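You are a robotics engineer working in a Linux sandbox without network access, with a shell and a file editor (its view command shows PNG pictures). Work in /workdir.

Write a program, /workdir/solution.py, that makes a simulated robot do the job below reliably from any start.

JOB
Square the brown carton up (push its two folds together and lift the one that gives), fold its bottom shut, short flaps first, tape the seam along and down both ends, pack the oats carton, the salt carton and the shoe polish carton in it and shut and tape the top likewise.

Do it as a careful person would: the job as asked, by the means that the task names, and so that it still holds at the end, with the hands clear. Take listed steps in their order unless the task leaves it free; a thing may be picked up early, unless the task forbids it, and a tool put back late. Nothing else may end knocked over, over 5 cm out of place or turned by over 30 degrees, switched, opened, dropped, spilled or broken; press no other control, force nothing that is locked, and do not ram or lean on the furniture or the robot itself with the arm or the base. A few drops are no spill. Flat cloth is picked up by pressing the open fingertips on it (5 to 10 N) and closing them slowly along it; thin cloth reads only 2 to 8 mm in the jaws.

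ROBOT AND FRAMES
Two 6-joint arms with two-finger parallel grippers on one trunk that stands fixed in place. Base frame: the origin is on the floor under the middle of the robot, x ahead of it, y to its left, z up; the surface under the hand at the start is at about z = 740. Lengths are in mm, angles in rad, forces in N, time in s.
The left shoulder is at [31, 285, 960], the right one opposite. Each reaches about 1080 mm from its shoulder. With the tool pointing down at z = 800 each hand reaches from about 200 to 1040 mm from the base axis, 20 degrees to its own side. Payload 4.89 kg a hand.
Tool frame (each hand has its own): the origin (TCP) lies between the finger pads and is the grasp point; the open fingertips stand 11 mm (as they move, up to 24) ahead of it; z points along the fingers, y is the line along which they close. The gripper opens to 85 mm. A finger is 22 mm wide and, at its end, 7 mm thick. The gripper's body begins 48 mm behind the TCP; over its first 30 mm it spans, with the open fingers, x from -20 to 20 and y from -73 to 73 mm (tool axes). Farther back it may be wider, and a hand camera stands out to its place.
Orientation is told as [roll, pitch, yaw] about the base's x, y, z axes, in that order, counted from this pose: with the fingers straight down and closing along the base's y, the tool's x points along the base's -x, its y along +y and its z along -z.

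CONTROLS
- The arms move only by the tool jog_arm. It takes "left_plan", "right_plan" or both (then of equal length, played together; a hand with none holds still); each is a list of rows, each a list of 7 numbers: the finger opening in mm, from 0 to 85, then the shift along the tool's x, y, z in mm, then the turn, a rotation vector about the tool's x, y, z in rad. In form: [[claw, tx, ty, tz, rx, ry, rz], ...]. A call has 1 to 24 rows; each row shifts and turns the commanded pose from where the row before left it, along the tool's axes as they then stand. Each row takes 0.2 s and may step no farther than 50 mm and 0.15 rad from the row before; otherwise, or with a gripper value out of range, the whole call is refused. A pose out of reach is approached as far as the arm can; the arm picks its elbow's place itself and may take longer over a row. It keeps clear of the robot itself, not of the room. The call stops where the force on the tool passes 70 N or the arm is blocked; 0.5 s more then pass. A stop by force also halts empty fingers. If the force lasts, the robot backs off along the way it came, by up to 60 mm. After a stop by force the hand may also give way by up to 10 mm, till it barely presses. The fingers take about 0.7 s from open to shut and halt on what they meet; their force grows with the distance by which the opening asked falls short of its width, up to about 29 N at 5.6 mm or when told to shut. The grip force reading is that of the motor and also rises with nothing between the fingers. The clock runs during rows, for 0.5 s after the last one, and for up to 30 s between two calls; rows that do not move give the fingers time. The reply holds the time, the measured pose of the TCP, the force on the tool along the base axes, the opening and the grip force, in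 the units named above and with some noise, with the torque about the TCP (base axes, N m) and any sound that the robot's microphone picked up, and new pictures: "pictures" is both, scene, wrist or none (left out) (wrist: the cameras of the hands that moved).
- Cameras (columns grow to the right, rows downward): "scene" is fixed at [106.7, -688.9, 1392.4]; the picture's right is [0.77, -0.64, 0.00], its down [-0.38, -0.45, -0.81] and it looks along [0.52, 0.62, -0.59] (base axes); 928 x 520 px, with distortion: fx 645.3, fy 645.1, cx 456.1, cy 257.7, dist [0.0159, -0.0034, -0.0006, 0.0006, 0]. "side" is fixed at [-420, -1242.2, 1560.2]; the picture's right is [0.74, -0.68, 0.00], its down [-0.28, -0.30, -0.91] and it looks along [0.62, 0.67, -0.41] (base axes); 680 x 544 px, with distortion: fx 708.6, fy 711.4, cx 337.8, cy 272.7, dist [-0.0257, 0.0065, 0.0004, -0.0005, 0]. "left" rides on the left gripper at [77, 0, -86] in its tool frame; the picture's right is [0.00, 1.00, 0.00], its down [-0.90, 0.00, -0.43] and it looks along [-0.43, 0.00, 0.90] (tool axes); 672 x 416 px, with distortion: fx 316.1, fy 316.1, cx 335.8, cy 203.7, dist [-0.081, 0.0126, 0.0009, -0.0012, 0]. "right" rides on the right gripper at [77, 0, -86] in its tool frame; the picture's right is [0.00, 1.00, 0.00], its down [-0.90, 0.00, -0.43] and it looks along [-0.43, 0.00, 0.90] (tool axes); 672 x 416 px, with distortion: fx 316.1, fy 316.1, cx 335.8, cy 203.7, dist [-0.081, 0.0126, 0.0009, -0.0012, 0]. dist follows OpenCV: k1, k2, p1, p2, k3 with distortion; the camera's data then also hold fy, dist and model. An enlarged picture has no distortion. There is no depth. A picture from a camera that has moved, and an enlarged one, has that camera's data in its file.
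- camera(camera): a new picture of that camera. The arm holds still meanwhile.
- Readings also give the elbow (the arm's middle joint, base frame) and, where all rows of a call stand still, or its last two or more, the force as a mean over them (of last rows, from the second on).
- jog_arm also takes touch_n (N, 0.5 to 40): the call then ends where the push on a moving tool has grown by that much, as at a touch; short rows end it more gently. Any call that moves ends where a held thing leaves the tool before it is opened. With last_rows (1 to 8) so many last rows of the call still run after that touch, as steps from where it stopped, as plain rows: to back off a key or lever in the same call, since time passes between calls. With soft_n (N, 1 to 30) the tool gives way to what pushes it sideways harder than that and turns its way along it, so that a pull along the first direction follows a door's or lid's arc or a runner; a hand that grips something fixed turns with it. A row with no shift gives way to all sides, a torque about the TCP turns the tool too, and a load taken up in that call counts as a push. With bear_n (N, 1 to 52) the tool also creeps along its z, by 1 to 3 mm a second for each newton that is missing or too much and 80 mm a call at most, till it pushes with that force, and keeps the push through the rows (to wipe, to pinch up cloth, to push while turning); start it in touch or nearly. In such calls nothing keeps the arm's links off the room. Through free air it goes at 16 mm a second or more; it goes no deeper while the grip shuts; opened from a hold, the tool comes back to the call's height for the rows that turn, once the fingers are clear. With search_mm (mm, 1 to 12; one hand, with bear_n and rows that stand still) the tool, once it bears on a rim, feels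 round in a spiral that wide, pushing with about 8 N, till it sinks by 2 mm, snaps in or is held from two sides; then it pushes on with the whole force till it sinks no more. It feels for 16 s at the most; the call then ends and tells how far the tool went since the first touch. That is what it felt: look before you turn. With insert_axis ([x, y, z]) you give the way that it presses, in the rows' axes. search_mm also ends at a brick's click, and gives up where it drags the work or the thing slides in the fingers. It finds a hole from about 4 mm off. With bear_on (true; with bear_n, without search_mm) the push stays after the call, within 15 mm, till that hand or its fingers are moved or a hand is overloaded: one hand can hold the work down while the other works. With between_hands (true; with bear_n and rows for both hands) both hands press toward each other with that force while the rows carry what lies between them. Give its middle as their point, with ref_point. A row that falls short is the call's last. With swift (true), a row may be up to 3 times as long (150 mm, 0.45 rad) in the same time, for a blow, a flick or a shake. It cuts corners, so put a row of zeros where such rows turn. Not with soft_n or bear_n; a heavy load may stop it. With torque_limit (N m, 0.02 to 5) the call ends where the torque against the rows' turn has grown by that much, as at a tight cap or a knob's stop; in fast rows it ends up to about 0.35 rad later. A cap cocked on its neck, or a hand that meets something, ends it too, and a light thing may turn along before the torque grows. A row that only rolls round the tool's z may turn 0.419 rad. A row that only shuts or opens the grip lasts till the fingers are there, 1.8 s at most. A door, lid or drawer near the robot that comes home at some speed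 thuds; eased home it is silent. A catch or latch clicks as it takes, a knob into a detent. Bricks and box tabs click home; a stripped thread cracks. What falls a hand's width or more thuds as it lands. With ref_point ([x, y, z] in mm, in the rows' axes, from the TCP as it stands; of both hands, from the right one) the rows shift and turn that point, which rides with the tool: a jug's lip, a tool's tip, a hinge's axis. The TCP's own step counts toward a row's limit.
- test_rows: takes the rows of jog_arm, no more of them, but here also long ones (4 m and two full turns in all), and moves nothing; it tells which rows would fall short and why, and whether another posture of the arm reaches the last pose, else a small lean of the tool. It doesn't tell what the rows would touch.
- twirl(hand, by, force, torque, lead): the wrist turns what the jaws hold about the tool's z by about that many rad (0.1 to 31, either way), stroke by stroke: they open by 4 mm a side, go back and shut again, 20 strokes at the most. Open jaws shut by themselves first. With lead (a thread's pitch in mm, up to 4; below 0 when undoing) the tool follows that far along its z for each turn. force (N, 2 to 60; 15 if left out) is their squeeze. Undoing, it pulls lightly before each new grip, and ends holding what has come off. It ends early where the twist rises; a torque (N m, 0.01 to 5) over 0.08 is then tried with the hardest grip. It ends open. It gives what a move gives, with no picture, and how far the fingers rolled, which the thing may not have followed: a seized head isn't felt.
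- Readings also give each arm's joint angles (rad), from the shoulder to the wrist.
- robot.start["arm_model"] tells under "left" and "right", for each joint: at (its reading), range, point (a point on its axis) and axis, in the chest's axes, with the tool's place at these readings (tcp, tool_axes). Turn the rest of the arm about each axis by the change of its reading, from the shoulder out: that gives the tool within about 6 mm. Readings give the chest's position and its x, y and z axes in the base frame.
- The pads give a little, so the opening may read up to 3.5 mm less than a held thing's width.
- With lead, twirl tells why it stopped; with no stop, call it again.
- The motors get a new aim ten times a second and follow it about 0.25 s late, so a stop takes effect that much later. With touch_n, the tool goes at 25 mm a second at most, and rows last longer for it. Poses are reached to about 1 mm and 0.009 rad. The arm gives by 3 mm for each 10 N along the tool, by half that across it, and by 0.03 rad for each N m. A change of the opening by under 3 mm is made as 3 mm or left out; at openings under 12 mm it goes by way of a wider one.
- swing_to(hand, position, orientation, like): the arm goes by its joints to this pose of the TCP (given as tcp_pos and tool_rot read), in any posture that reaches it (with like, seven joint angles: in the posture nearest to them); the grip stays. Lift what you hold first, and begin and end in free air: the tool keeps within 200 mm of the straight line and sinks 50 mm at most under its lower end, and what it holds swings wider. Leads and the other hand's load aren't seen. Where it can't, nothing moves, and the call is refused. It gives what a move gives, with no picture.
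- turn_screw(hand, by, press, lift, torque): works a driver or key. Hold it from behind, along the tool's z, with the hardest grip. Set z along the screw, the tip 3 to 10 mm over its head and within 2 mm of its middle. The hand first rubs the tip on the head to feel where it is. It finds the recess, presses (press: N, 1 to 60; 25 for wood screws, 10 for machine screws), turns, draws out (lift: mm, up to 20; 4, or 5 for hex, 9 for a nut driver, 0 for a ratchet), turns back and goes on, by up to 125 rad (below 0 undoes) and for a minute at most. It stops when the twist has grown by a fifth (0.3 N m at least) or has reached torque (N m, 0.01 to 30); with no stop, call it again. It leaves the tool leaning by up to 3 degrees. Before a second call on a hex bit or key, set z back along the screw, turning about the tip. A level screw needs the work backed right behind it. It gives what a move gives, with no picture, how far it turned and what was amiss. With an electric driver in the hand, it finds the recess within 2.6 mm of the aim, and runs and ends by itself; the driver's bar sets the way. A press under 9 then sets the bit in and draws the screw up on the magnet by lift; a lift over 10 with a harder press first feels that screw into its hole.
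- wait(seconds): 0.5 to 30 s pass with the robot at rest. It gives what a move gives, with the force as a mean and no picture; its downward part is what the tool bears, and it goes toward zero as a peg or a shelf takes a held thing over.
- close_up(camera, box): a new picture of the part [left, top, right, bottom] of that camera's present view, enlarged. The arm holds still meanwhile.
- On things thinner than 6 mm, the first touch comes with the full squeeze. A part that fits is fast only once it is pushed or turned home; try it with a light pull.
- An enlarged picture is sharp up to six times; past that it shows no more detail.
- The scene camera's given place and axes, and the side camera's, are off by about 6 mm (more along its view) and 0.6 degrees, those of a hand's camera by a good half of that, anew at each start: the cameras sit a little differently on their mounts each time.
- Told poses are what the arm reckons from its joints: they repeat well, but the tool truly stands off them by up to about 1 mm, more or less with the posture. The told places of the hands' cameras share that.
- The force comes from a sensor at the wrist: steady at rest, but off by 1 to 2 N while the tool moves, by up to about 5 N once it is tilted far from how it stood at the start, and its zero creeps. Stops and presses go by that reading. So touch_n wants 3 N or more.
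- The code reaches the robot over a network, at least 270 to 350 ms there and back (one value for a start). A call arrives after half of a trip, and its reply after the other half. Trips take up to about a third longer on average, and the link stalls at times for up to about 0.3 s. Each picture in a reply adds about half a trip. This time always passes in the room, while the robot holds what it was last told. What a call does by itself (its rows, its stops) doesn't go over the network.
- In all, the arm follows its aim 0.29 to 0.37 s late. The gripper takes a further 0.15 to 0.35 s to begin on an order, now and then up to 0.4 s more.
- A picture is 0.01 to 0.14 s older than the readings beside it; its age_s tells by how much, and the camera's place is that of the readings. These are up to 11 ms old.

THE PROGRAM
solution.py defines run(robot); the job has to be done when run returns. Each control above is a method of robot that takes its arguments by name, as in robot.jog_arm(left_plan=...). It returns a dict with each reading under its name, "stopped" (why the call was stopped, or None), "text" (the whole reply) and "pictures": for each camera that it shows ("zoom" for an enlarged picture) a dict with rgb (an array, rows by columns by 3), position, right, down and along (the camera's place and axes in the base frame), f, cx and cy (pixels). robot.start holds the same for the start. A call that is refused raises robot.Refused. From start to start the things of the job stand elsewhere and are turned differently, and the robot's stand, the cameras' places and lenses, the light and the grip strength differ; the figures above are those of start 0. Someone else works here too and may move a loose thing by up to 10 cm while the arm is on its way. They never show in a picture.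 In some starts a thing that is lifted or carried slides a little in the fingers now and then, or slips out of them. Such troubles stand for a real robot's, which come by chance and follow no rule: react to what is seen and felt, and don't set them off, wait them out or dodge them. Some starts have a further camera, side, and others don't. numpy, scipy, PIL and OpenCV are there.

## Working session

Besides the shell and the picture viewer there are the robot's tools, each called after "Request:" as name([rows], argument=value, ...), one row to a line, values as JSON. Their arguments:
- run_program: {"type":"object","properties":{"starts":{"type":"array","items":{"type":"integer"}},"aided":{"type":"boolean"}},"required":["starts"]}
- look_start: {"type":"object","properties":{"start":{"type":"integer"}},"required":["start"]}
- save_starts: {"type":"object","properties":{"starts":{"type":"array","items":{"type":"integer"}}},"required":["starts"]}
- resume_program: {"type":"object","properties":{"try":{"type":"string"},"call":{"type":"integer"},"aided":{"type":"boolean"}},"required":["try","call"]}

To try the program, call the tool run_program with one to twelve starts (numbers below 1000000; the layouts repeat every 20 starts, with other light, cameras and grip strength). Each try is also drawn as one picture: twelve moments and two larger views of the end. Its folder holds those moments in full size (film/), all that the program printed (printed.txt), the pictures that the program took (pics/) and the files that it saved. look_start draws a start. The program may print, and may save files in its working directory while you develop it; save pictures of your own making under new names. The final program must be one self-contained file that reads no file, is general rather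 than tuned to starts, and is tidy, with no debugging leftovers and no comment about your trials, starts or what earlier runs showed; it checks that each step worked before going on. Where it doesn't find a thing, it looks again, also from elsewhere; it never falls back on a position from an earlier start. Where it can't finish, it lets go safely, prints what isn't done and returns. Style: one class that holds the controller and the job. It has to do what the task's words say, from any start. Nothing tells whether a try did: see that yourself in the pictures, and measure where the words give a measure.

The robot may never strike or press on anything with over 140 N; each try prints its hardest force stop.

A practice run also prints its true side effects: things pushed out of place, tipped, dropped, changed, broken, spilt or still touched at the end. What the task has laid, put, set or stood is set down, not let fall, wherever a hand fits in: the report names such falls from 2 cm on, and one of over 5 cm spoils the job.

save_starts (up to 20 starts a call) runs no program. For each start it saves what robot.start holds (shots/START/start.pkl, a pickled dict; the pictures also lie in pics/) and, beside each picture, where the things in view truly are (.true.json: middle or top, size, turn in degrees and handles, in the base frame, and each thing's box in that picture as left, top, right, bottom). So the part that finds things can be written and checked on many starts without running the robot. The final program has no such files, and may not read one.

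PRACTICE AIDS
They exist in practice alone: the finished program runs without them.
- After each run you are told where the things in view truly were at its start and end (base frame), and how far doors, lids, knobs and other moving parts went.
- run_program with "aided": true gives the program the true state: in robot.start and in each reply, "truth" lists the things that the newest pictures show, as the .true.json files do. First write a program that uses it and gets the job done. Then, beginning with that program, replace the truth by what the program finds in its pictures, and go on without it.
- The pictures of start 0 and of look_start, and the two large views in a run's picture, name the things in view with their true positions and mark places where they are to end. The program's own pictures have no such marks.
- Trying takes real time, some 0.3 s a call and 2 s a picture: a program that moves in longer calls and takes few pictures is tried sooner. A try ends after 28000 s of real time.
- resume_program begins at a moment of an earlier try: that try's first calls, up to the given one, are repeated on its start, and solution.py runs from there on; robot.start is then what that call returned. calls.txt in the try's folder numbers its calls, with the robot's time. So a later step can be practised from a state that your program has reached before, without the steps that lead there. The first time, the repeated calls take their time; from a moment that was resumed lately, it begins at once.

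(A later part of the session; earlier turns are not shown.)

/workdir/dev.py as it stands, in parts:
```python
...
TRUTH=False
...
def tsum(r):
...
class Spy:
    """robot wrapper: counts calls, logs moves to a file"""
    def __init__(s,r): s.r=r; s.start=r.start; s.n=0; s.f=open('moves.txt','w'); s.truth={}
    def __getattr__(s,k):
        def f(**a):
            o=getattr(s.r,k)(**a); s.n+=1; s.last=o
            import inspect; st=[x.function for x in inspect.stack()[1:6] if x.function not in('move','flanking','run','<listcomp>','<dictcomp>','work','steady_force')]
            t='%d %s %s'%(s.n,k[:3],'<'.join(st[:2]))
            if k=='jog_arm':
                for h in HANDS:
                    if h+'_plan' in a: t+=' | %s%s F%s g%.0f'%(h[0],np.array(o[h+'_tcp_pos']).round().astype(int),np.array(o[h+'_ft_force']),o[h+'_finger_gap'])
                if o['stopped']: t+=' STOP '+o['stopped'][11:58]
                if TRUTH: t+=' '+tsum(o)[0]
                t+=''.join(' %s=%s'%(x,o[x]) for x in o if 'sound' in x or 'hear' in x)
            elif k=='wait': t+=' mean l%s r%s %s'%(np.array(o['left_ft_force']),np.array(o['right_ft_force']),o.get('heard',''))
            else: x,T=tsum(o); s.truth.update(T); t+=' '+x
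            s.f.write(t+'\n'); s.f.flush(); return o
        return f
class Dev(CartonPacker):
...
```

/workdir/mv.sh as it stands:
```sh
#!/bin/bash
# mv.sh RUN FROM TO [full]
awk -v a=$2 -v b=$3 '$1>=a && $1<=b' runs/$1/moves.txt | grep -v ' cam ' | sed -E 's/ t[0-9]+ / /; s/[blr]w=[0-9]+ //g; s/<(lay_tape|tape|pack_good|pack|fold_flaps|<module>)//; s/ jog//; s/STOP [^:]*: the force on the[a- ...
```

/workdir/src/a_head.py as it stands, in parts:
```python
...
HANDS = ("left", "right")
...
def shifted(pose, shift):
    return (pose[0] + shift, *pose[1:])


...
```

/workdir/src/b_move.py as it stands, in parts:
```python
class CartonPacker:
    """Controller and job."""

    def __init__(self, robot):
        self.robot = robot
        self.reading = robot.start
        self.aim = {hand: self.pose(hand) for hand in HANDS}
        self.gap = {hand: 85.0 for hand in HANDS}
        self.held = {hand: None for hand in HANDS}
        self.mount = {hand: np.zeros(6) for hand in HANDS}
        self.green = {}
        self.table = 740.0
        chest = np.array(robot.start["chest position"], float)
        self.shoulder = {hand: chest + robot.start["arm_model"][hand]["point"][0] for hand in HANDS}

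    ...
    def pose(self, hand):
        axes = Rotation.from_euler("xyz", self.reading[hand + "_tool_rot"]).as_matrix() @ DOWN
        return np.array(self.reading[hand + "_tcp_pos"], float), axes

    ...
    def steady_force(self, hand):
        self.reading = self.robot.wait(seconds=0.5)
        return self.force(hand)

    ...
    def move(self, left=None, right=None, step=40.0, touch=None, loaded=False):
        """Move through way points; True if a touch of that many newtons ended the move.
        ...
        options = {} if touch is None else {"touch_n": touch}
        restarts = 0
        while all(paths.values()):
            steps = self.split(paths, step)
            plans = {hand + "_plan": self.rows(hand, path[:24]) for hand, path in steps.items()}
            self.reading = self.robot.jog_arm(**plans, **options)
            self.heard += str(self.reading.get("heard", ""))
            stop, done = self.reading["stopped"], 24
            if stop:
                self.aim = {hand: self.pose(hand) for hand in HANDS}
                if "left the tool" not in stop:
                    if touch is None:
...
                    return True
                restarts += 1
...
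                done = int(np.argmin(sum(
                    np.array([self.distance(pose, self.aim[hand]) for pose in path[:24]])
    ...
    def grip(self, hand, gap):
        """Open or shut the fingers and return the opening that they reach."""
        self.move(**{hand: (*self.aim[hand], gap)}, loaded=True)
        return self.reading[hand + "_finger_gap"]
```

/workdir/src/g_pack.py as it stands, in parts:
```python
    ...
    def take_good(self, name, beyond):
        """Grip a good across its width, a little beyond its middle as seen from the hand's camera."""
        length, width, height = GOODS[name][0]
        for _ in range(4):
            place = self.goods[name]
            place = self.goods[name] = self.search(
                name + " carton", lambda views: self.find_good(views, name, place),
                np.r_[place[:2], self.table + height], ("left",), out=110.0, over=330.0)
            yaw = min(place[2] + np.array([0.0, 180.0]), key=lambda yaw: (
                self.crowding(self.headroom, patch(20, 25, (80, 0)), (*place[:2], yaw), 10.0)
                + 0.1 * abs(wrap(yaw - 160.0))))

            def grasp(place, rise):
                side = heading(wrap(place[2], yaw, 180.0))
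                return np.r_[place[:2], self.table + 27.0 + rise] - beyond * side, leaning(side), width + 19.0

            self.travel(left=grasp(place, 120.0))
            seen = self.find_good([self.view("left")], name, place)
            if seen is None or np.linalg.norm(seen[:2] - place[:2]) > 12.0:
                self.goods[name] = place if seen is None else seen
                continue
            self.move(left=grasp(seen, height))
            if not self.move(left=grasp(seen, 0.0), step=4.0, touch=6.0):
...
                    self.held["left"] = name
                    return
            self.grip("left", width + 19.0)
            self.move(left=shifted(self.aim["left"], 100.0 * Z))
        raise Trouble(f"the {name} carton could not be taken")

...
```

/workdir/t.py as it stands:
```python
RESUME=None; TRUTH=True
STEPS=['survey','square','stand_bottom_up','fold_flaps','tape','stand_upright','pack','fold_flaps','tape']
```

```bash
cd /workdir && python - <<'E'
s=open('src/b_move.py').read()
s=s.replace('''class CartonPacker:''','''class Trouble(Exception):
    """A step did not go as it should."""


class CartonPacker:''')
s=s.replace('''        self.green = {}
''','''        self.green = {}
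        self.heard = ""
''')
open('src/b_move.py','w').write(s)
E
cat > lint.py <<'E'
import ast,builtins,symtable,re,sys
src=open('solution.py').read(); g={}; exec(compile(src,'solution.py','exec'),g)
def walk(t):
    for s in t.get_symbols():
        if s.is_global() and s.is_referenced() and s.get_name() not in g and not hasattr(builtins,s.get_name()): print('undefined',s.get_name(),'in',t.get_name())
    for c in t.get_children(): walk(c)
walk(symtable.symtable(src,'solution.py','exec'))
T=ast.parse(src); C=g['CartonPacker']
A=[n for n in ast.walk(T) if isinstance(n,ast.Attribute) and isinstance(n.value,ast.Name) and n.value.id=='self']
st={n.attr for n in A if isinstance(n.ctx,ast.Store)}
for n in A:
    if n.attr not in st and not hasattr(C,n.attr): print('no attr',n.attr,n.lineno)
import inspect
for n in ast.walk(T):
    if isinstance(n,ast.Call) and n.func in A and hasattr(C,n.func.attr) and not any(isinstance(a,ast.Starred) for a in n.args) and all(k.arg for k in n.keywords):
        f=inspect.getattr_static(C,n.func.attr); k=0 if isinstance(f,staticmethod) else 1
        try: inspect.signature(getattr(C,n.func.attr)).bind(*[0]*(len(n.args)+k),**{x.arg:0 for x in n.keywords})
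        except TypeError as e: print('call',n.func.attr,n.lineno,e)
E
cat > mk.sh <<'E'
#!/bin/bash
cat src/*.py "$@" > solution.py; python lint.py
E
./mk.sh dev.py t.py; cat tmp/dry.py | head -70
```

```text
import sys,glob,inspect; sys.path[:0]=['/workdir','/workdir/tmp']
import kin, numpy as np
exec(''.join(open(f).read() for f in sorted(glob.glob('/workdir/src/*.py'))))
RG={h:np.degrees(kin.M[h]['range']) for h in HANDS}
class Sim:
    def __init__(s):
        s.q={h:np.array(kin.M[h]['at']) for h in HANDS}; s.c={h:kin.fk(h,s.q[h])[:2] for h in HANDS}; s.g={h:85 for h in HANDS}; s.start=dict(s.rd(),arm_model=kin.M,**{'chest position':[0,0,960]}); s.bad={}
    def rd(s):
        o={'stopped':None}
        for h in HANDS: o.update({h+'_tcp_pos':s.c[h][0],h+'_tool_rot':Rotation.from_matrix(s.c[h][1]@DOWN).as_euler('xyz'),h+'_ft_force':np.zeros(3),h+'_finger_gap':s.g[h]})
        return o
    def note(s,k,v):
        st=[x for x in inspect.stack(0)[2:9] if x.function not in('move','flanking','travel','jog_arm','look','search','<module>','<dictcomp>','trial')]
        k=(st[0].function,k); s.bad[k]=min(s.bad.get(k,999),v)
    def wait(s,**k): return s.rd()
    def jog_arm(s,left_plan=None,right_plan=None,**k):
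        P={h:p for h,p in zip(HANDS,(left_plan,right_plan)) if p}; n=len(next(iter(P.values()))); acc=0
        for i in range(n):
            for h,p in P.items():
                r=np.array(p[i]); assert np.linalg.norm(r[1:4])<=50 and np.linalg.norm(r[4:])<=.15
                c,R=s.c[h]; s.c[h]=(c+R@r[1:4],R@Rotation.from_rotvec(r[4:]).as_matrix()); s.g[h]=r[0]; acc+=np.linalg.norm(r[1:4])+200*np.linalg.norm(r[4:])
            if acc<45 and i<n-1: continue
            acc=0
            for h in P:
                q0=s.q[h]; q,e=kin.ik(h,*s.c[h],q0,12); D=np.degrees(q)
                if e>5e-3: s.note(h[0]+' reach',-e*300); continue
                s.q[h]=q
                for j in(0,1,3,4,5,6):
                    m=min(D[j]-RG[h][j,0],RG[h][j,1]-D[j])
                    if m<(12 if j==3 else 6): s.note(h[0]+' q%d'%(j+1),m)
                m=abs(wrap(D[5],0,180))
                if m<12: s.note(h[0]+' sing',m)
            C={h:kin.caps(h,s.q[h],h=='right' and s.p.held['right']) for h in HANDS}; g=kin.gap(C['left'],C['right'])
            if g[0]<12: s.note('arms %s/%s'%g[1:],g[0])
            for h in P:
                for nme in('fore','w12','w2','w3','elbow'):
                    a,b,r=C[h][nme]
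                    for t in np.linspace(0,1,5):
                        x=a+(b-a)*t
                        if x[2]-r<790 and x[0]>340: s.note(h[0]+' low '+nme,x[2]-r-740)
                        if s.p.foot and x[0]<s.p.foot+60 and -480<x[1]<20+r:
                            zz=np.clip(x[2],740,1005); d=np.hypot(max(s.p.foot+(zz-740)*.42-x[0],0)*.92,x[2]-zz)-r
                            if d<15: s.note(h[0]+' leaf '+nme,d)
                        k=s.p.carton
                        if k and k['stance']!='lying':
                            l=turn(Z,-k['yaw'])@(x-k['middle']); d=np.linalg.norm(np.maximum(abs(l)-[124,88,137 if s.p.open else 55],0))-r
                            if d<10: s.note(h[0]+' box '+nme,d)
        return s.rd()
class Dry(CartonPacker):
    carton=None; open=True; foot=None
    def view(s,h): return None
    def find_carton(s,v,g,f,sp): return dict(g,flaps=np.array(f))
    def find_gun(s,v): return s.gun
    def find_held_gun(s,v): return None
    def find_good(s,v,n,near=None): return s.goods[n]
    def feel_down(s,h,d): s.move(**{h:shifted(s.aim[h],-10*Z)}); return 10.
    def press(s,h,pose,d,f,w,g): s.open=False; s.move(**{h:pose(5)}); return 5.
    def work_place(s): return s.wp
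    def crowding(s,*a): return 0
    def force(s,h): s.k=getattr(s,'k',0)+1; return heading(s.carton['yaw'])*(20 if h=='right' and s.k%4==3 else 0)
    def grip(s,h,g): CartonPacker.grip(s,h,g); return 22 if g==0 else g+6.5
    def handle(s,m): s.k=0; s.open=True; CartonPacker.handle(s,m)
def trial(wp,gun,foot,steps):
    r=Sim(); p=r.p=Dry(r); p.wp=np.array(wp,float); p.gun=np.array(gun,float); p.foot=foot; p.headroom=None
    p.goods={'oats':np.array([870,50,110.]),'salt':np.array([420,170,-10.]),'shoe polish':np.array([640,300,-70.])}
    p.carton={'stance':'lying','middle':np.array([wp[0]+30,wp[1]-70,828.]),'yaw':-90.,'shear':76}; p.see_carton()
    for st in steps: getattr(p,st)()
    print(wp,'; '.join('%s %s %.0f'%(*k,v) for k,v in r.bad.items()),flush=True)
if __name__=='__main__':
    S=sys.argv[1].split(',') if len(sys.argv)>1 else ['stand_bottom_up','fold_flaps','tape','stand_upright','pack','fold_flaps','tape']
```

```bash
cd /workdir && python - <<'E'
s=open('dev.py').read()
s=s.replace("""            s.f.write(t+'\\n')""","""            for n,x in tsum(o)[1].items():
                if n in('oats carton','salt carton','shoe polish carton','red tape gun'):
                    q=np.r_[x['centre'],x['yaw'],x.get('tilt',0)]
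                    if n not in s.was or abs(q-s.was[n]).max()>2.5: t+=' @%s%s'%(n[:4],q.round().astype(int)); s.was[n]=q
            s.f.write(t+'\\n')""").replace("s.truth={}","s.truth={}; s.was={}")
open('dev.py','w').write(s)
E
./mk.sh dev.py t.py
```

```text
(no output)
```

Request:
run_program(starts=[0,1,2,3], aided=true)

```text
start 0: the program ran to its end; ended at 497 s after 203 calls; force stops 0; side effects: order oats broken; picture: runs/037_start0/film.png
truly, at the start (base frame, mm): brown carton middle [553.0, -139.0, 742.0], turned -83.0 degrees; oats carton middle [715.0, 93.0, 760.0], turned 119.0 degrees; brown carton inside top [509.0, -145.0, 828.0], turned -83.0 degrees; salt carton middle [513.0, 136.0, 758.0], turned -109.0 degrees; shoe polish carton middle [421.0, 36.0, 755.0], turned -93.0 degrees; brown carton back wall middle [574.0, -308.0, 752.0], turned to 178.0 degrees (shut 90.0, open 0.0); brown carton right wall middle [579.0, -343.0, 745.0], turned to 2.0 degrees (shut 90.0, open 0.0); brown carton back top flap middle [668.0, -296.0, 752.0], turned to 0.0 degrees (shut 90.0, open 0.0); brown carton back bottom flap middle [481.0, -319.0, 752.0], turned to 0.0 degrees (shut 90.0, open 0.0); brown carton right top flap middle [668.0, -331.0, 745.0], turned to -0.0 degrees (shut 90.0, open 0.0); brown carton right bottom flap middle [490.0, -354.0, 745.0], turned to -0.0 degrees (shut 90.0, open 0.0); eight tile middle [540.0, 360.0, 777.0], turned -90.0 degrees; leaflet middle [835.0, -231.0, 873.0], turned -89.0 degrees; seven tile middle [610.0, 360.0, 777.0], turned -90.0 degrees; brown carton front top flap middle [646.0, -127.0, 742.0], turned to 0.0 degrees (shut 90.0, open 0.0); brown carton front bottom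 flap middle [460.0, -151.0, 742.0], turned to 0.0 degrees (shut 90.0, open 0.0)
truly, at the end (base frame, mm): brown carton middle [612.0, -208.0, 792.0], turned -45.0 degrees; oats carton middle [717.0, 96.0, 760.0], turned 120.0 degrees; brown carton inside top [550.0, -269.0, 748.0], turned -45.0 degrees; salt carton middle [513.0, 136.0, 758.0], turned -109.0 degrees; shoe polish carton middle [421.0, 36.0, 755.0], turned -93.0 degrees; brown carton back top flap middle [489.0, -330.0, 887.0], turned to 0.7 degrees (shut 90.0, open 0.0); seven tile middle [610.0, 360.0, 777.0], turned -90.0 degrees; brown carton front top flap middle [612.0, -208.0, 886.0], turned to 0.4 degrees (shut 90.0, open 0.0); leaflet middle [835.0, -231.0, 873.0], turned -89.0 degrees; eight tile middle [540.0, 360.0, 777.0], turned -90.0 degrees; six tile middle [610.0, 410.0, 777.0], turned -90.0 degrees; brown carton left top flap middle [465.0, -183.0, 883.0], turned to -0.0 degrees (shut 90.0, open 0.0); brown carton right top flap middle [637.0, -355.0, 883.0], turned to -0.0 degrees (shut 90.0, open 0.0); brown carton front bottom flap middle [581.0, -239.0, 742.0], turned to 89.9 degrees (shut 90.0, open 0.0); brown carton left wall middle [464.0, -183.0, 793.0], turned to 89.9 degrees (shut 90.0, open 0.0); three tile middle [540.0, 410.0, 777.0], turned -90.0 degrees
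truly, parts that move: brown carton back wall turns from 90 (shut) to 0 (open) degrees: 178 at the start, 50.6 to 178 on the way, 90.1 at the end; brown carton right wall turns from 90 (shut) to 0 (open) degrees: 2 at the start, 2 to 129.4 on the way, 89.9 at the end; brown carton back top flap turns from 90 (shut) to 0 (open) degrees: 0 at the start, -0.1 to 1.4 on the way, 0.7 at the end; brown carton back bottom flap turns from 90 (shut) to 0 (open) degrees: 0 at the start, 0 to 90.3 on the way, 89.8 at the end; brown carton right top flap turns from 90 (shut) to 0 (open) degrees: -0 at the start, -0 to -0 on the way, -0 at the end; brown carton right bottom flap turns from 90 (shut) to 0 (open) degrees: -0 at the start, -0 to 95.8 on the way, 89.7 at the end; brown carton front top flap turns from 90 (shut) to 0 (open) degrees: 0 at the start, -0.4 to 1.5 on the way, 0.4 at the end; brown carton front bottom flap turns from 90 (shut) to 0 (open) degrees: 0 at the start, -0.7 to 90.3 on the way, 89.9 at the end
survey 9; square 26; stand_bottom_up 40; fold_flaps 63;   tape 140 True
tape 140; stand_upright 164; FAILED 203 the oats carton could not be taken ['pack', 'pack_good', 'take_good']

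start 1: the program ran to its end; ended at 727 s after 288 calls; force stops 0; side effects: order oats broken; picture: runs/037_start1/film.png
truly, at the start (base frame, mm): brown carton middle [650.0, -183.0, 742.0], turned -81.0 degrees; oats carton middle [666.0, -9.0, 760.0], turned 177.0 degrees; brown carton inside top [606.0, -190.0, 828.0], turned -81.0 degrees; salt carton middle [691.0, 111.0, 758.0], turned -3.0 degrees; shoe polish carton middle [841.0, -98.0, 755.0], turned -175.0 degrees; brown carton right bottom flap middle [593.0, -399.0, 745.0], turned to -0.0 degrees (shut 90.0, open 0.0); brown carton back bottom flap middle [584.0, -365.0, 752.0], turned to 0.0 degrees (shut 90.0, open 0.0); brown carton right wall middle [682.0, -385.0, 745.0], turned to 2.0 degrees (shut 90.0, open 0.0); brown carton back wall middle [677.0, -351.0, 752.0], turned to 178.0 degrees (shut 90.0, open 0.0); eight tile middle [690.0, 360.0, 777.0], turned -90.0 degrees; seven tile middle [760.0, 360.0, 777.0], turned -90.0 degrees; red tape gun middle [772.0, -584.0, 769.0], turned 22.0 degrees; brown carton right top flap middle [771.0, -371.0, 745.0], turned to -0.0 degrees (shut 90.0, open 0.0); three tile middle [690.0, 410.0, 777.0], turned -90.0 degrees; brown carton back top flap middle [769.0, -336.0, 752.0], turned to 0.0 degrees (shut 90.0, open 0.0); six tile middle [760.0, 410.0, 777.0], turned -90.0 degrees
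truly, at the end (base frame, mm): brown carton middle [683.0, -168.0, 792.0], turned -45.0 degrees; oats carton middle [665.0, -10.0, 760.0], turned 177.0 degrees; brown carton inside top [621.0, -229.0, 748.0], turned -45.0 degrees; salt carton middle [691.0, 111.0, 758.0], turned -3.0 degrees; shoe polish carton middle [841.0, -98.0, 755.0], turned -175.0 degrees; brown carton front top flap middle [683.0, -168.0, 886.0], turned to 0.1 degrees (shut 90.0, open 0.0); brown carton left top flap middle [535.0, -144.0, 883.0], turned to 0.0 degrees (shut 90.0, open 0.0); brown carton left wall middle [535.0, -144.0, 793.0], turned to 89.8 degrees (shut 90.0, open 0.0); brown carton front bottom flap middle [652.0, -199.0, 742.0], turned to 89.9 degrees (shut 90.0, open 0.0); brown carton left bottom flap middle [566.0, -174.0, 746.0], turned to 89.7 degrees (shut 90.0, open 0.0); brown carton back bottom flap middle [591.0, -261.0, 742.0], turned to 89.9 degrees (shut 90.0, open 0.0); brown carton right bottom flap middle [677.0, -285.0, 746.0], turned to 89.7 degrees (shut 90.0, open 0.0); brown carton back top flap middle [561.0, -291.0, 887.0], turned to 0.8 degrees (shut 90.0, open 0.0); brown carton right top flap middle [708.0, -315.0, 883.0], turned to -0.0 degrees (shut 90.0, open 0.0); brown carton back wall middle [560.0, -291.0, 793.0], turned to 90.2 degrees (shut 90.0, open 0.0); brown carton right wall middle [708.0, -316.0, 793.0], turned to 89.8 degrees (shut 90.0, open 0.0)
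truly, parts that move: brown carton right bottom flap turns from 90 (shut) to 0 (open) degrees: -0 at the start, -0 to 97 on the way, 89.7 at the end; brown carton back bottom flap turns from 90 (shut) to 0 (open) degrees: 0 at the start, 0 to 90.3 on the way, 89.9 at the end; brown carton right wall turns from 90 (shut) to 0 (open) degrees: 2 at the start, 2 to 129.3 on the way, 89.8 at the end; brown carton back wall turns from 90 (shut) to 0 (open) degrees: 178 at the start, 50.7 to 178 on the way, 90.2 at the end; brown carton right top flap turns from 90 (shut) to 0 (open) degrees: -0 at the start, -0 to -0 on the way, -0 at the end; brown carton back top flap turns from 90 (shut) to 0 (open) degrees: 0 at the start, -0.5 to 1.1 on the way, 0.8 at the end; brown carton left bottom flap turns from 90 (shut) to 0 (open) degrees: 0 at the start, 0 to 97.2 on the way, 89.7 at the end; brown carton front bottom flap turns from 90 (shut) to 0 (open) degrees: 0 at the start, -0.7 to 90.3 on the way, 89.9 at the end
survey 12; square 36; stand_bottom_up 50; fold_flaps 73;   tape 149 False
  tape 225 True
tape 225; stand_upright 249; FAILED 288 the oats carton could not be taken ['pack', 'pack_good', 'take_good']

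start 2: the program ran to its end; ended at 543 s after 199 calls; force stops 0; side effects: order oats broken; picture: runs/037_start2/film.png
truly, at the start (base frame, mm): brown carton middle [611.0, -37.0, 742.0], turned -103.0 degrees; oats carton middle [796.0, 183.0, 760.0], turned -124.0 degrees; brown carton inside top [567.0, -27.0, 828.0], turned -103.0 degrees; salt carton middle [617.0, 203.0, 758.0], turned 56.0 degrees; shoe polish carton middle [464.0, 182.0, 755.0], turned -113.0 degrees; brown carton back wall middle [572.0, -203.0, 752.0], turned to 178.0 degrees (shut 90.0, open 0.0); brown carton back top flap middle [664.0, -224.0, 752.0], turned to 0.0 degrees (shut 90.0, open 0.0); brown carton back bottom flap middle [481.0, -181.0, 752.0], turned to 0.0 degrees (shut 90.0, open 0.0); brown carton right bottom flap middle [477.0, -217.0, 745.0], turned to -0.0 degrees (shut 90.0, open 0.0); red tape gun middle [642.0, -481.0, 769.0], turned -4.0 degrees; brown carton front top flap middle [702.0, -58.0, 742.0], turned to 0.0 degrees (shut 90.0, open 0.0); eight tile middle [590.0, 460.0, 777.0], turned -90.0 degrees; seven tile middle [660.0, 460.0, 777.0], turned -90.0 degrees; brown carton left top flap middle [706.0, -23.0, 749.0], turned to 0.0 degrees (shut 90.0, open 0.0); brown carton left wall middle [618.0, -3.0, 749.0], turned to 2.0 degrees (shut 90.0, open 0.0); brown carton front bottom flap middle [519.0, -16.0, 742.0], turned to 0.0 degrees (shut 90.0, open 0.0)
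truly, at the end (base frame, mm): brown carton middle [662.0, -118.0, 792.0], turned -45.0 degrees; oats carton middle [801.0, 181.0, 760.0], turned -124.0 degrees; brown carton inside top [601.0, -179.0, 748.0], turned -45.0 degrees; salt carton middle [617.0, 203.0, 758.0], turned 56.0 degrees; shoe polish carton middle [464.0, 182.0, 755.0], turned -113.0 degrees; brown carton back top flap middle [540.0, -240.0, 887.0], turned to 0.5 degrees (shut 90.0, open 0.0); seven tile middle [660.0, 460.0, 777.0], turned -90.0 degrees; brown carton front top flap middle [662.0, -118.0, 886.0], turned to 0.6 degrees (shut 90.0, open 0.0); leaflet middle [924.0, -145.0, 873.0], turned -96.0 degrees; eight tile middle [590.0, 460.0, 777.0], turned -90.0 degrees; six tile middle [660.0, 510.0, 777.0], turned -90.0 degrees; brown carton right top flap middle [688.0, -265.0, 883.0], turned to -0.0 degrees (shut 90.0, open 0.0); brown carton left top flap middle [515.0, -93.0, 883.0], turned to -0.0 degrees (shut 90.0, open 0.0); brown carton back wall middle [540.0, -241.0, 793.0], turned to 90.1 degrees (shut 90.0, open 0.0); three tile middle [590.0, 510.0, 777.0], turned -90.0 degrees; brown carton front bottom flap middle [632.0, -148.0, 742.0], turned to 89.9 degrees (shut 90.0, open 0.0)
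truly, parts that move: brown carton back wall turns from 90 (shut) to 0 (open) degrees: 178 at the start, 50.8 to 178 on the way, 90.1 at the end; brown carton back top flap turns from 90 (shut) to 0 (open) degrees: 0 at the start, -0.2 to 1.4 on the way, 0.5 at the end; brown carton back bottom flap turns from 90 (shut) to 0 (open) degrees: 0 at the start, 0 to 90.3 on the way, 89.8 at the end; brown carton right bottom flap turns from 90 (shut) to 0 (open) degrees: -0 at the start, -0 to 97.2 on the way, 89.7 at the end; brown carton front top flap turns from 90 (shut) to 0 (open) degrees: 0 at the start, -0.1 to 1.3 on the way, 0.6 at the end; brown carton left top flap turns from 90 (shut) to 0 (open) degrees: 0 at the start, 0 to 0 on the way, -0 at the end; brown carton left wall turns from 90 (shut) to 0 (open) degrees: 2 at the start, 2 to 129.2 on the way, 89.9 at the end; brown carton front bottom flap turns from 90 (shut) to 0 (open) degrees: 0 at the start, -0.6 to 90.3 on the way, 89.9 at the end
survey 9; square 26; stand_bottom_up 40; fold_flaps 63;   tape 138 True
tape 138; stand_upright 162; FAILED 199 the oats carton could not be taken ['pack', 'pack_good', 'take_good']

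start 3: the program ran to its end; ended at 517 s after 196 calls; force stops 0; side effects: order oats broken; picture: runs/037_start3/film.png
truly, at the start (base frame, mm): brown carton middle [529.0, -165.0, 742.0], turned -58.0 degrees; oats carton middle [839.0, 87.0, 760.0], turned 120.0 degrees; brown carton inside top [492.0, -189.0, 828.0], turned -58.0 degrees; salt carton middle [660.0, 174.0, 758.0], turned 149.0 degrees; shoe polish carton middle [675.0, 75.0, 755.0], turned -161.0 degrees; red tape gun middle [668.0, -507.0, 769.0], turned 1.0 degrees; brown carton right wall middle [639.0, -338.0, 745.0], turned to 2.0 degrees (shut 90.0, open 0.0); brown carton back wall middle [620.0, -308.0, 752.0], turned to 178.0 degrees (shut 90.0, open 0.0); brown carton right bottom flap middle [563.0, -386.0, 745.0], turned to -0.0 degrees (shut 90.0, open 0.0); seven tile middle [660.0, 410.0, 777.0], turned -90.0 degrees; brown carton back bottom flap middle [541.0, -359.0, 752.0], turned to 0.0 degrees (shut 90.0, open 0.0); eight tile middle [590.0, 410.0, 777.0], turned -90.0 degrees; brown carton right top flap middle [715.0, -290.0, 745.0], turned to -0.0 degrees (shut 90.0, open 0.0); brown carton back top flap middle [699.0, -258.0, 752.0], turned to 0.0 degrees (shut 90.0, open 0.0); six tile middle [660.0, 460.0, 777.0], turned -90.0 degrees; three tile middle [590.0, 460.0, 777.0], turned -90.0 degrees
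truly, at the end (base frame, mm): brown carton middle [663.0, -119.0, 792.0], turned -45.0 degrees; oats carton middle [839.0, 87.0, 760.0], turned 121.0 degrees; brown carton inside top [601.0, -180.0, 748.0], turned -45.0 degrees; salt carton middle [660.0, 174.0, 758.0], turned 149.0 degrees; shoe polish carton middle [675.0, 75.0, 755.0], turned -161.0 degrees; brown carton back top flap middle [540.0, -241.0, 887.0], turned to 0.3 degrees (shut 90.0, open 0.0); brown carton front top flap middle [663.0, -119.0, 886.0], turned to 0.5 degrees (shut 90.0, open 0.0); brown carton right top flap middle [688.0, -266.0, 883.0], turned to -0.0 degrees (shut 90.0, open 0.0); brown carton left top flap middle [515.0, -94.0, 883.0], turned to 0.0 degrees (shut 90.0, open 0.0); brown carton back wall middle [540.0, -242.0, 793.0], turned to 90.0 degrees (shut 90.0, open 0.0); brown carton right wall middle [687.0, -266.0, 793.0], turned to 90.0 degrees (shut 90.0, open 0.0); brown carton left wall middle [515.0, -94.0, 793.0], turned to 90.0 degrees (shut 90.0, open 0.0)
truly, parts that move: brown carton right wall turns from 90 (shut) to 0 (open) degrees: 2 at the start, 2 to 129 on the way, 90 at the end; brown carton back wall turns from 90 (shut) to 0 (open) degrees: 178 at the start, 51 to 178 on the way, 90 at the end; brown carton right bottom flap turns from 90 (shut) to 0 (open) degrees: -0 at the start, -0 to 97.2 on the way, 89.7 at the end; brown carton back bottom flap turns from 90 (shut) to 0 (open) degrees: 0 at the start, 0 to 90.3 on the way, 89.8 at the end; brown carton right top flap turns from 90 (shut) to 0 (open) degrees: -0 at the start, -0 to -0 on the way, -0 at the end; brown carton back top flap turns from 90 (shut) to 0 (open) degrees: 0 at the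 start, -0.6 to 1.3 on the way, 0.3 at the end; brown carton left bottom flap turns from 90 (shut) to 0 (open) degrees: 0 at the start, 0 to 96.3 on the way, 89.7 at the end; brown carton left wall turns from 90 (shut) to 0 (open) degrees: 2 at the start, 2 to 129 on the way, 90 at the end
survey 9; square 33; stand_bottom_up 47; fold_flaps 70;   tape 154 True
tape 154; stand_upright 178; FAILED 196 the oats carton was not found ['pack', 'pack_good', 'take_good', 'search']
```

```bash
cd /workdir; for s in 0 1 2 3; do grep "grip<take_good" runs/037_start$s/moves.txt | cut -c1-90 | head -3; done; grep "grip<take" runs/032_start12/moves.txt | cut -c1-90; ./mv.sh 037_start3 180 196 | cut -c1-130; grep -h "@" runs/037_start[0-3]/moves.txt | grep -v "gun\|lay_tape\|press\|roll\|red" | sed -E 's/\|.* @/@/' | cut -c1-150 | head -20
```

```text
174 jog grip<take_good | l[723  82 768] F[0.  0.3 2.1] g46 y-45.0 t90 fb=90 lb=90 lw=90 
175 jog grip<take_good | l[723  82 767] F[ 0.1  0.6 -0.4] g74 y-45.0 t90 fb=90 lb=90 lw=90
183 jog grip<take_good | l[722  82 768] F[-0.2  0.7  2.5] g45 y-45.0 t90 fb=90 lb=90 lw=90
259 jog grip<take_good | l[678 -11 768] F[-0.8  0.2  0.5] g47 c[ 621.5 -230.   793. ] y-45
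260 jog grip<take_good | l[678 -11 767] F[ 0.   0.4 -0.1] g74 c[ 621.5 -230.   793. ] y-45
268 jog grip<take_good | l[678 -12 769] F[-1.3  0.3  3.4] g46 c[ 621.5 -230.   793. ] y-45
172 jog grip<take_good | l[802 195 768] F[-0.5  0.   0.7] g42 STOP row 1 (left hand): the 
173 jog grip<take_good | l[803 196 768] F[-0.3  0.6 -0.6] g38 c[ 601.  -179.5  792.5] y-45
174 jog grip<take_good | l[803 196 768] F[ 0.1  0.8 -0.8] g75 c[ 601.  -179.5  792.5] y-45
188 jog grip<take_good | l[845  74 769] F[-0.8  0.4  2.5] g35 c[ 601. -180.  793.] y-45.0 
189 jog grip<take_good | l[845  74 768] F[-0.2 -0.5 -0.8] g74 c[ 601. -180.  793.] y-45.0 
152 jog grip<take_good | l[742 106 767] F[ 0.8  0.1 -0.3] g51 y-45.0 t90 bb=90 fb=90 lb=90
168 jog grip<take_good | l[599 188 768] F[-0.1  0.1  2.4] g52 y-45.0 t90 fb=90 lb=90 lw=90
185 jog grip<take_good | l[453  91 767] F[ 0.4 -0.3  0.2] g51 c[ 600.5 -179.5  793. ] y-45
181 see upright [603.4 -179.9 793. ] y-44.2 sh89 [1.3 -0.5 1.5 -0.3] met 0.91 | c[601. -180. 793.] y-45.0 
182 travel<look | l[819 108 1030] F[-0.7 -1.1 -0.4] g85 c[601. -180. 793.] y-45.0 
184 travel<take_good | l[843 74 887] F[-0.3 0.2 0.2] g74 c[601. -180. 793.] y-45.0 
186 take_good | l[845 75 808] F[-0.5 0.6 -0.8] g74 c[601. -180. 793.] y-45.0 
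187 take_good | l[845 74 768] F[0.2 -0.3 -0.7] g74 c[601. -180. 793.] y-45.0 
188 grip<take_good | l[845 74 769] F[-0.8 0.4 2.5] g35 c[601. -180. 793.] y-45.0 
189 grip<take_good | l[845 74 768] F[-0.2 -0.5 -0.8] g74 c[601. -180. 793.] y-45.0 
190 take_good | l[845 74 867] F[0. 0.1 -0.7] g74 c[601. -180. 793.] y-45.0 
191 travel<look | l[817 105 1030] F[-0.9 -1. -0.2] g85 c[601. -180. 793.] y-45.0 
193 travel<look | l[837 114 1029] F[-0.4 -0.1 -0.1] g85 c[601. -180. 793.] y-45.0 
195 travel<look | l[800 93 1107] F[-0.1 0.7 -1. ] g85 c[601. -180. 793.] y-45.0 
1 jog travel<look @shoe[421  36 755 -93   0]
201 jog grip<take_good @oats[717  96 760 120   0]
1 jog travel<look @shoe[ 841  -98  755 -175    0]
277 jog grip<take_good @oats[665 -12 760 177   0]
1 jog travel<look @shoe[ 464  182  755 -113    0]
197 jog grip<take_good @oats[ 801  181  760 -124    0]
1 jog travel<look @shoe[ 675   75  755 -161    0]
```

```bash
cd /workdir && cat > t.py <<'E'
RESUME='/workdir/runs/037_start3/state178.pkl'; TRUTH=True
def x(p):
    p.aim={h:p.pose(h) for h in HANDS}; p.gap={'left':74.,'right':85.}; p.robot.n=187
    for g in (60,56,60,54,60,53,60,52,60,51,60,50,60,56,60,49,60,54,60):
        a=p.grip('left',g); b=p.reading['left_grip_force']; p.steady_force('left')
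        if g!=60: print(g,a,b,'|',p.reading['left_finger_gap'],p.reading['left_grip_force'],end=';  ')
    p.move(left=shifted(p.aim['left'],60*Z))
    for g in (50,44): print('empty',p.grip('left',g),p.reading['left_grip_force'])
STEPS=[x]
E
./mk.sh dev.py t.py; grep -h "tape" runs/037_start1/moves.txt | head -0; ./mv.sh 037_start1 90 149 | grep "heard\|STOP" | sed -E 's/ c\[[^]]*\] y-4[0-9.]*//; s/@red.*//' | cut -c1-110
```

```text
101 roll | r[794 -414 1092] F[-0.1 2.3 -3.9] g22 heard=rip, rip 
107 press | r[732 -352 1129] F[0.6 1.1 3.4] g22 heard=rip
111 roll | r[680 -298 1129] F[1.5 0.7 4.2] g22 heard=rip, rip 
112 lay_tape | l[580 -176 976] F[0.2 -0.2 1.1] g0 STOP row 4 (left hand): the held thing left the tool heard=r
123 roll | r[612 -229 1129] F[0.9 1.3 2.4] g22 heard=snap, rip, rip 
124 roll | r[570 -186 1129] F[1. 0.3 7.8] g22 heard=rip, rip 
130 press | r[411 -21 1024] F[-1.3 5.1 -3.5] g22 heard=rip 
134 roll | r[412 -22 984] F[-3.2 6.7 -2.5] g22 heard=rip, rip 
136 roll | r[458 -69 1045] F[-1.6 3.2 -4.9] g22 heard=snap 
```

Request:
resume_program(try="037_start3", call=187, aided=true)

```text
start 3: the program ran to its end; ended at 562 s after 41 calls; force stops 0; side effects: none; picture: runs/038_start3/film.png
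truly, at the start (base frame, mm): brown carton middle [529.0, -165.0, 742.0], turned -58.0 degrees; oats carton middle [839.0, 87.0, 760.0], turned 120.0 degrees; brown carton inside top [492.0, -189.0, 828.0], turned -58.0 degrees; salt carton middle [660.0, 174.0, 758.0], turned 149.0 degrees; shoe polish carton middle [675.0, 75.0, 755.0], turned -161.0 degrees; red tape gun middle [668.0, -507.0, 769.0], turned 1.0 degrees; brown carton right wall middle [639.0, -338.0, 745.0], turned to 2.0 degrees (shut 90.0, open 0.0); brown carton back wall middle [620.0, -308.0, 752.0], turned to 178.0 degrees (shut 90.0, open 0.0); brown carton right bottom flap middle [563.0, -386.0, 745.0], turned to -0.0 degrees (shut 90.0, open 0.0); seven tile middle [660.0, 410.0, 777.0], turned -90.0 degrees; brown carton back bottom flap middle [541.0, -359.0, 752.0], turned to 0.0 degrees (shut 90.0, open 0.0); eight tile middle [590.0, 410.0, 777.0], turned -90.0 degrees; brown carton right top flap middle [715.0, -290.0, 745.0], turned to -0.0 degrees (shut 90.0, open 0.0); brown carton back top flap middle [699.0, -258.0, 752.0], turned to 0.0 degrees (shut 90.0, open 0.0); six tile middle [660.0, 460.0, 777.0], turned -90.0 degrees; three tile middle [590.0, 460.0, 777.0], turned -90.0 degrees
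truly, at the end (base frame, mm): brown carton middle [663.0, -119.0, 792.0], turned -45.0 degrees; oats carton middle [839.0, 87.0, 760.0], turned 120.0 degrees; brown carton inside top [601.0, -180.0, 748.0], turned -45.0 degrees; salt carton middle [660.0, 174.0, 758.0], turned 149.0 degrees; shoe polish carton middle [675.0, 75.0, 755.0], turned -161.0 degrees; brown carton front top flap middle [663.0, -119.0, 886.0], turned to 0.5 degrees (shut 90.0, open 0.0); brown carton back top flap middle [540.0, -241.0, 887.0], turned to 0.3 degrees (shut 90.0, open 0.0); brown carton front bottom flap middle [632.0, -149.0, 742.0], turned to 89.9 degrees (shut 90.0, open 0.0); leaflet middle [958.0, -242.0, 873.0], turned -96.0 degrees; brown carton left bottom flap middle [545.0, -125.0, 746.0], turned to 89.7 degrees (shut 90.0, open 0.0); brown carton right bottom flap middle [657.0, -236.0, 746.0], turned to 89.7 degrees (shut 90.0, open 0.0); brown carton right top flap middle [688.0, -266.0, 883.0], turned to -0.0 degrees (shut 90.0, open 0.0); brown carton left wall middle [515.0, -94.0, 793.0], turned to 90.0 degrees (shut 90.0, open 0.0); brown carton left top flap middle [515.0, -94.0, 883.0], turned to 0.0 degrees (shut 90.0, open 0.0); brown carton right wall middle [687.0, -266.0, 793.0], turned to 90.0 degrees (shut 90.0, open 0.0); seven tile middle [660.0, 410.0, 777.0], turned -90.0 degrees
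truly, parts that move: brown carton right wall turns from 90 (shut) to 0 (open) degrees: 2 at the start, 2 to 129 on the way, 90 at the end; brown carton back wall turns from 90 (shut) to 0 (open) degrees: 178 at the start, 51 to 178 on the way, 90 at the end; brown carton right bottom flap turns from 90 (shut) to 0 (open) degrees: -0 at the start, -0 to 97.2 on the way, 89.7 at the end; brown carton back bottom flap turns from 90 (shut) to 0 (open) degrees: 0 at the start, 0 to 90.3 on the way, 89.8 at the end; brown carton right top flap turns from 90 (shut) to 0 (open) degrees: -0 at the start, -0 to -0 on the way, -0 at the end; brown carton back top flap turns from 90 (shut) to 0 (open) degrees: 0 at the start, -0.6 to 1.3 on the way, 0.3 at the end; brown carton left bottom flap turns from 90 (shut) to 0 (open) degrees: 0 at the start, 0 to 96.3 on the way, 89.7 at the end; brown carton left wall turns from 90 (shut) to 0 (open) degrees: 2 at the start, 2 to 129 on the way, 90 at the end
56 55.9 0.1 | 55.9 0.1;  54 54.4 1.7 | 54.4 1.8;  53 54.0 1.7 | 54.0 2.7;  52 53.3 4.8 | 53.3 4.8;  51 52.9 6.5 | 52.9 6.5;  50 52.2 10.5 | 52.2 10.4;  56 55.9 0.0 | 55.9 0.0;  49 52.2 12.6 | 52.2 12.5;  54 54.8 0.7 | 54.8 0.5;  empty 49.6 0.1
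empty 43.7 0.0
x 228;
```

```bash
cd /workdir && python - <<'E'
s=open('src/b_move.py').read()
s=s.replace('''            if stop:
                self.aim =''','''            if stop:
                steps = {hand: steps.get(hand, 25 * [(*self.aim[hand], self.gap[hand])]) for hand in HANDS}
                self.aim =''')
open('src/b_move.py','w').write(s)
s=open('src/g_pack.py').read()
s=s.replace('''                if abs(self.grip("left", 0.0) - width + 1.5) < 4.0:
''','''                if self.grip("left", width - 5.0) < width + 3.0 and self.reading["left_grip_force"] > 4.0:
''')
open('src/g_pack.py','w').write(s)
s=open('dev.py').read()
s=s.replace("""g%.0f'%(h[0],np.array(o[h+'_tcp_pos']).round().astype(int),np.array(o[h+'_ft_force']),o[h+'_finger_gap'])""","""g%.0f/%.0f'%(h[0],np.array(o[h+'_tcp_pos']).round().astype(int),np.array(o[h+'_ft_force']),o[h+'_finger_gap'],o[h+'_grip_force'])""")
open('dev.py','w').write(s)
E
sed -n '/def move/,/return False/p' src/b_move.py | tail -28
cat > t.py <<'E'
RESUME=None; TRUTH=True
STEPS=['survey','square','stand_bottom_up','fold_flaps','tape','stand_upright','pack','fold_flaps','tape']
E
./mk.sh dev.py t.py
```

```text
        options = {} if touch is None else {"touch_n": touch}
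        restarts = 0
        while all(paths.values()):
            steps = self.split(paths, step)
            plans = {hand + "_plan": self.rows(hand, path[:24]) for hand, path in steps.items()}
            self.reading = self.robot.jog_arm(**plans, **options)
            self.heard += str(self.reading.get("heard", ""))
            stop, done = self.reading["stopped"], 24
            if stop:
                steps = {hand: steps.get(hand, 25 * [(*self.aim[hand], self.gap[hand])]) for hand in HANDS}
                self.aim = {hand: self.pose(hand) for hand in HANDS}
                if "left the tool" not in stop:
                    if touch is None:
                        raise Trouble("an arm was stopped: " + stop)
                    return True
                restarts += 1
                if restarts > 3 or any(self.held[hand] and f"({hand} hand)" in stop for hand in HANDS):
                    raise Trouble("a held thing left the fingers")
                done = int(np.argmin(sum(
                    np.array([self.distance(pose, self.aim[hand]) for pose in path[:24]])
                    for hand, path in steps.items())))
            elif not loaded:
                missed = max(self.distance(self.pose(hand), self.aim[hand]) for hand in steps)
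                self.aim.update({hand: self.pose(hand) for hand in steps})
                if missed > 25.0:
                    raise Trouble("a pose is out of reach")
            paths = {hand: path[done:] for hand, path in steps.items()}
        return False
```

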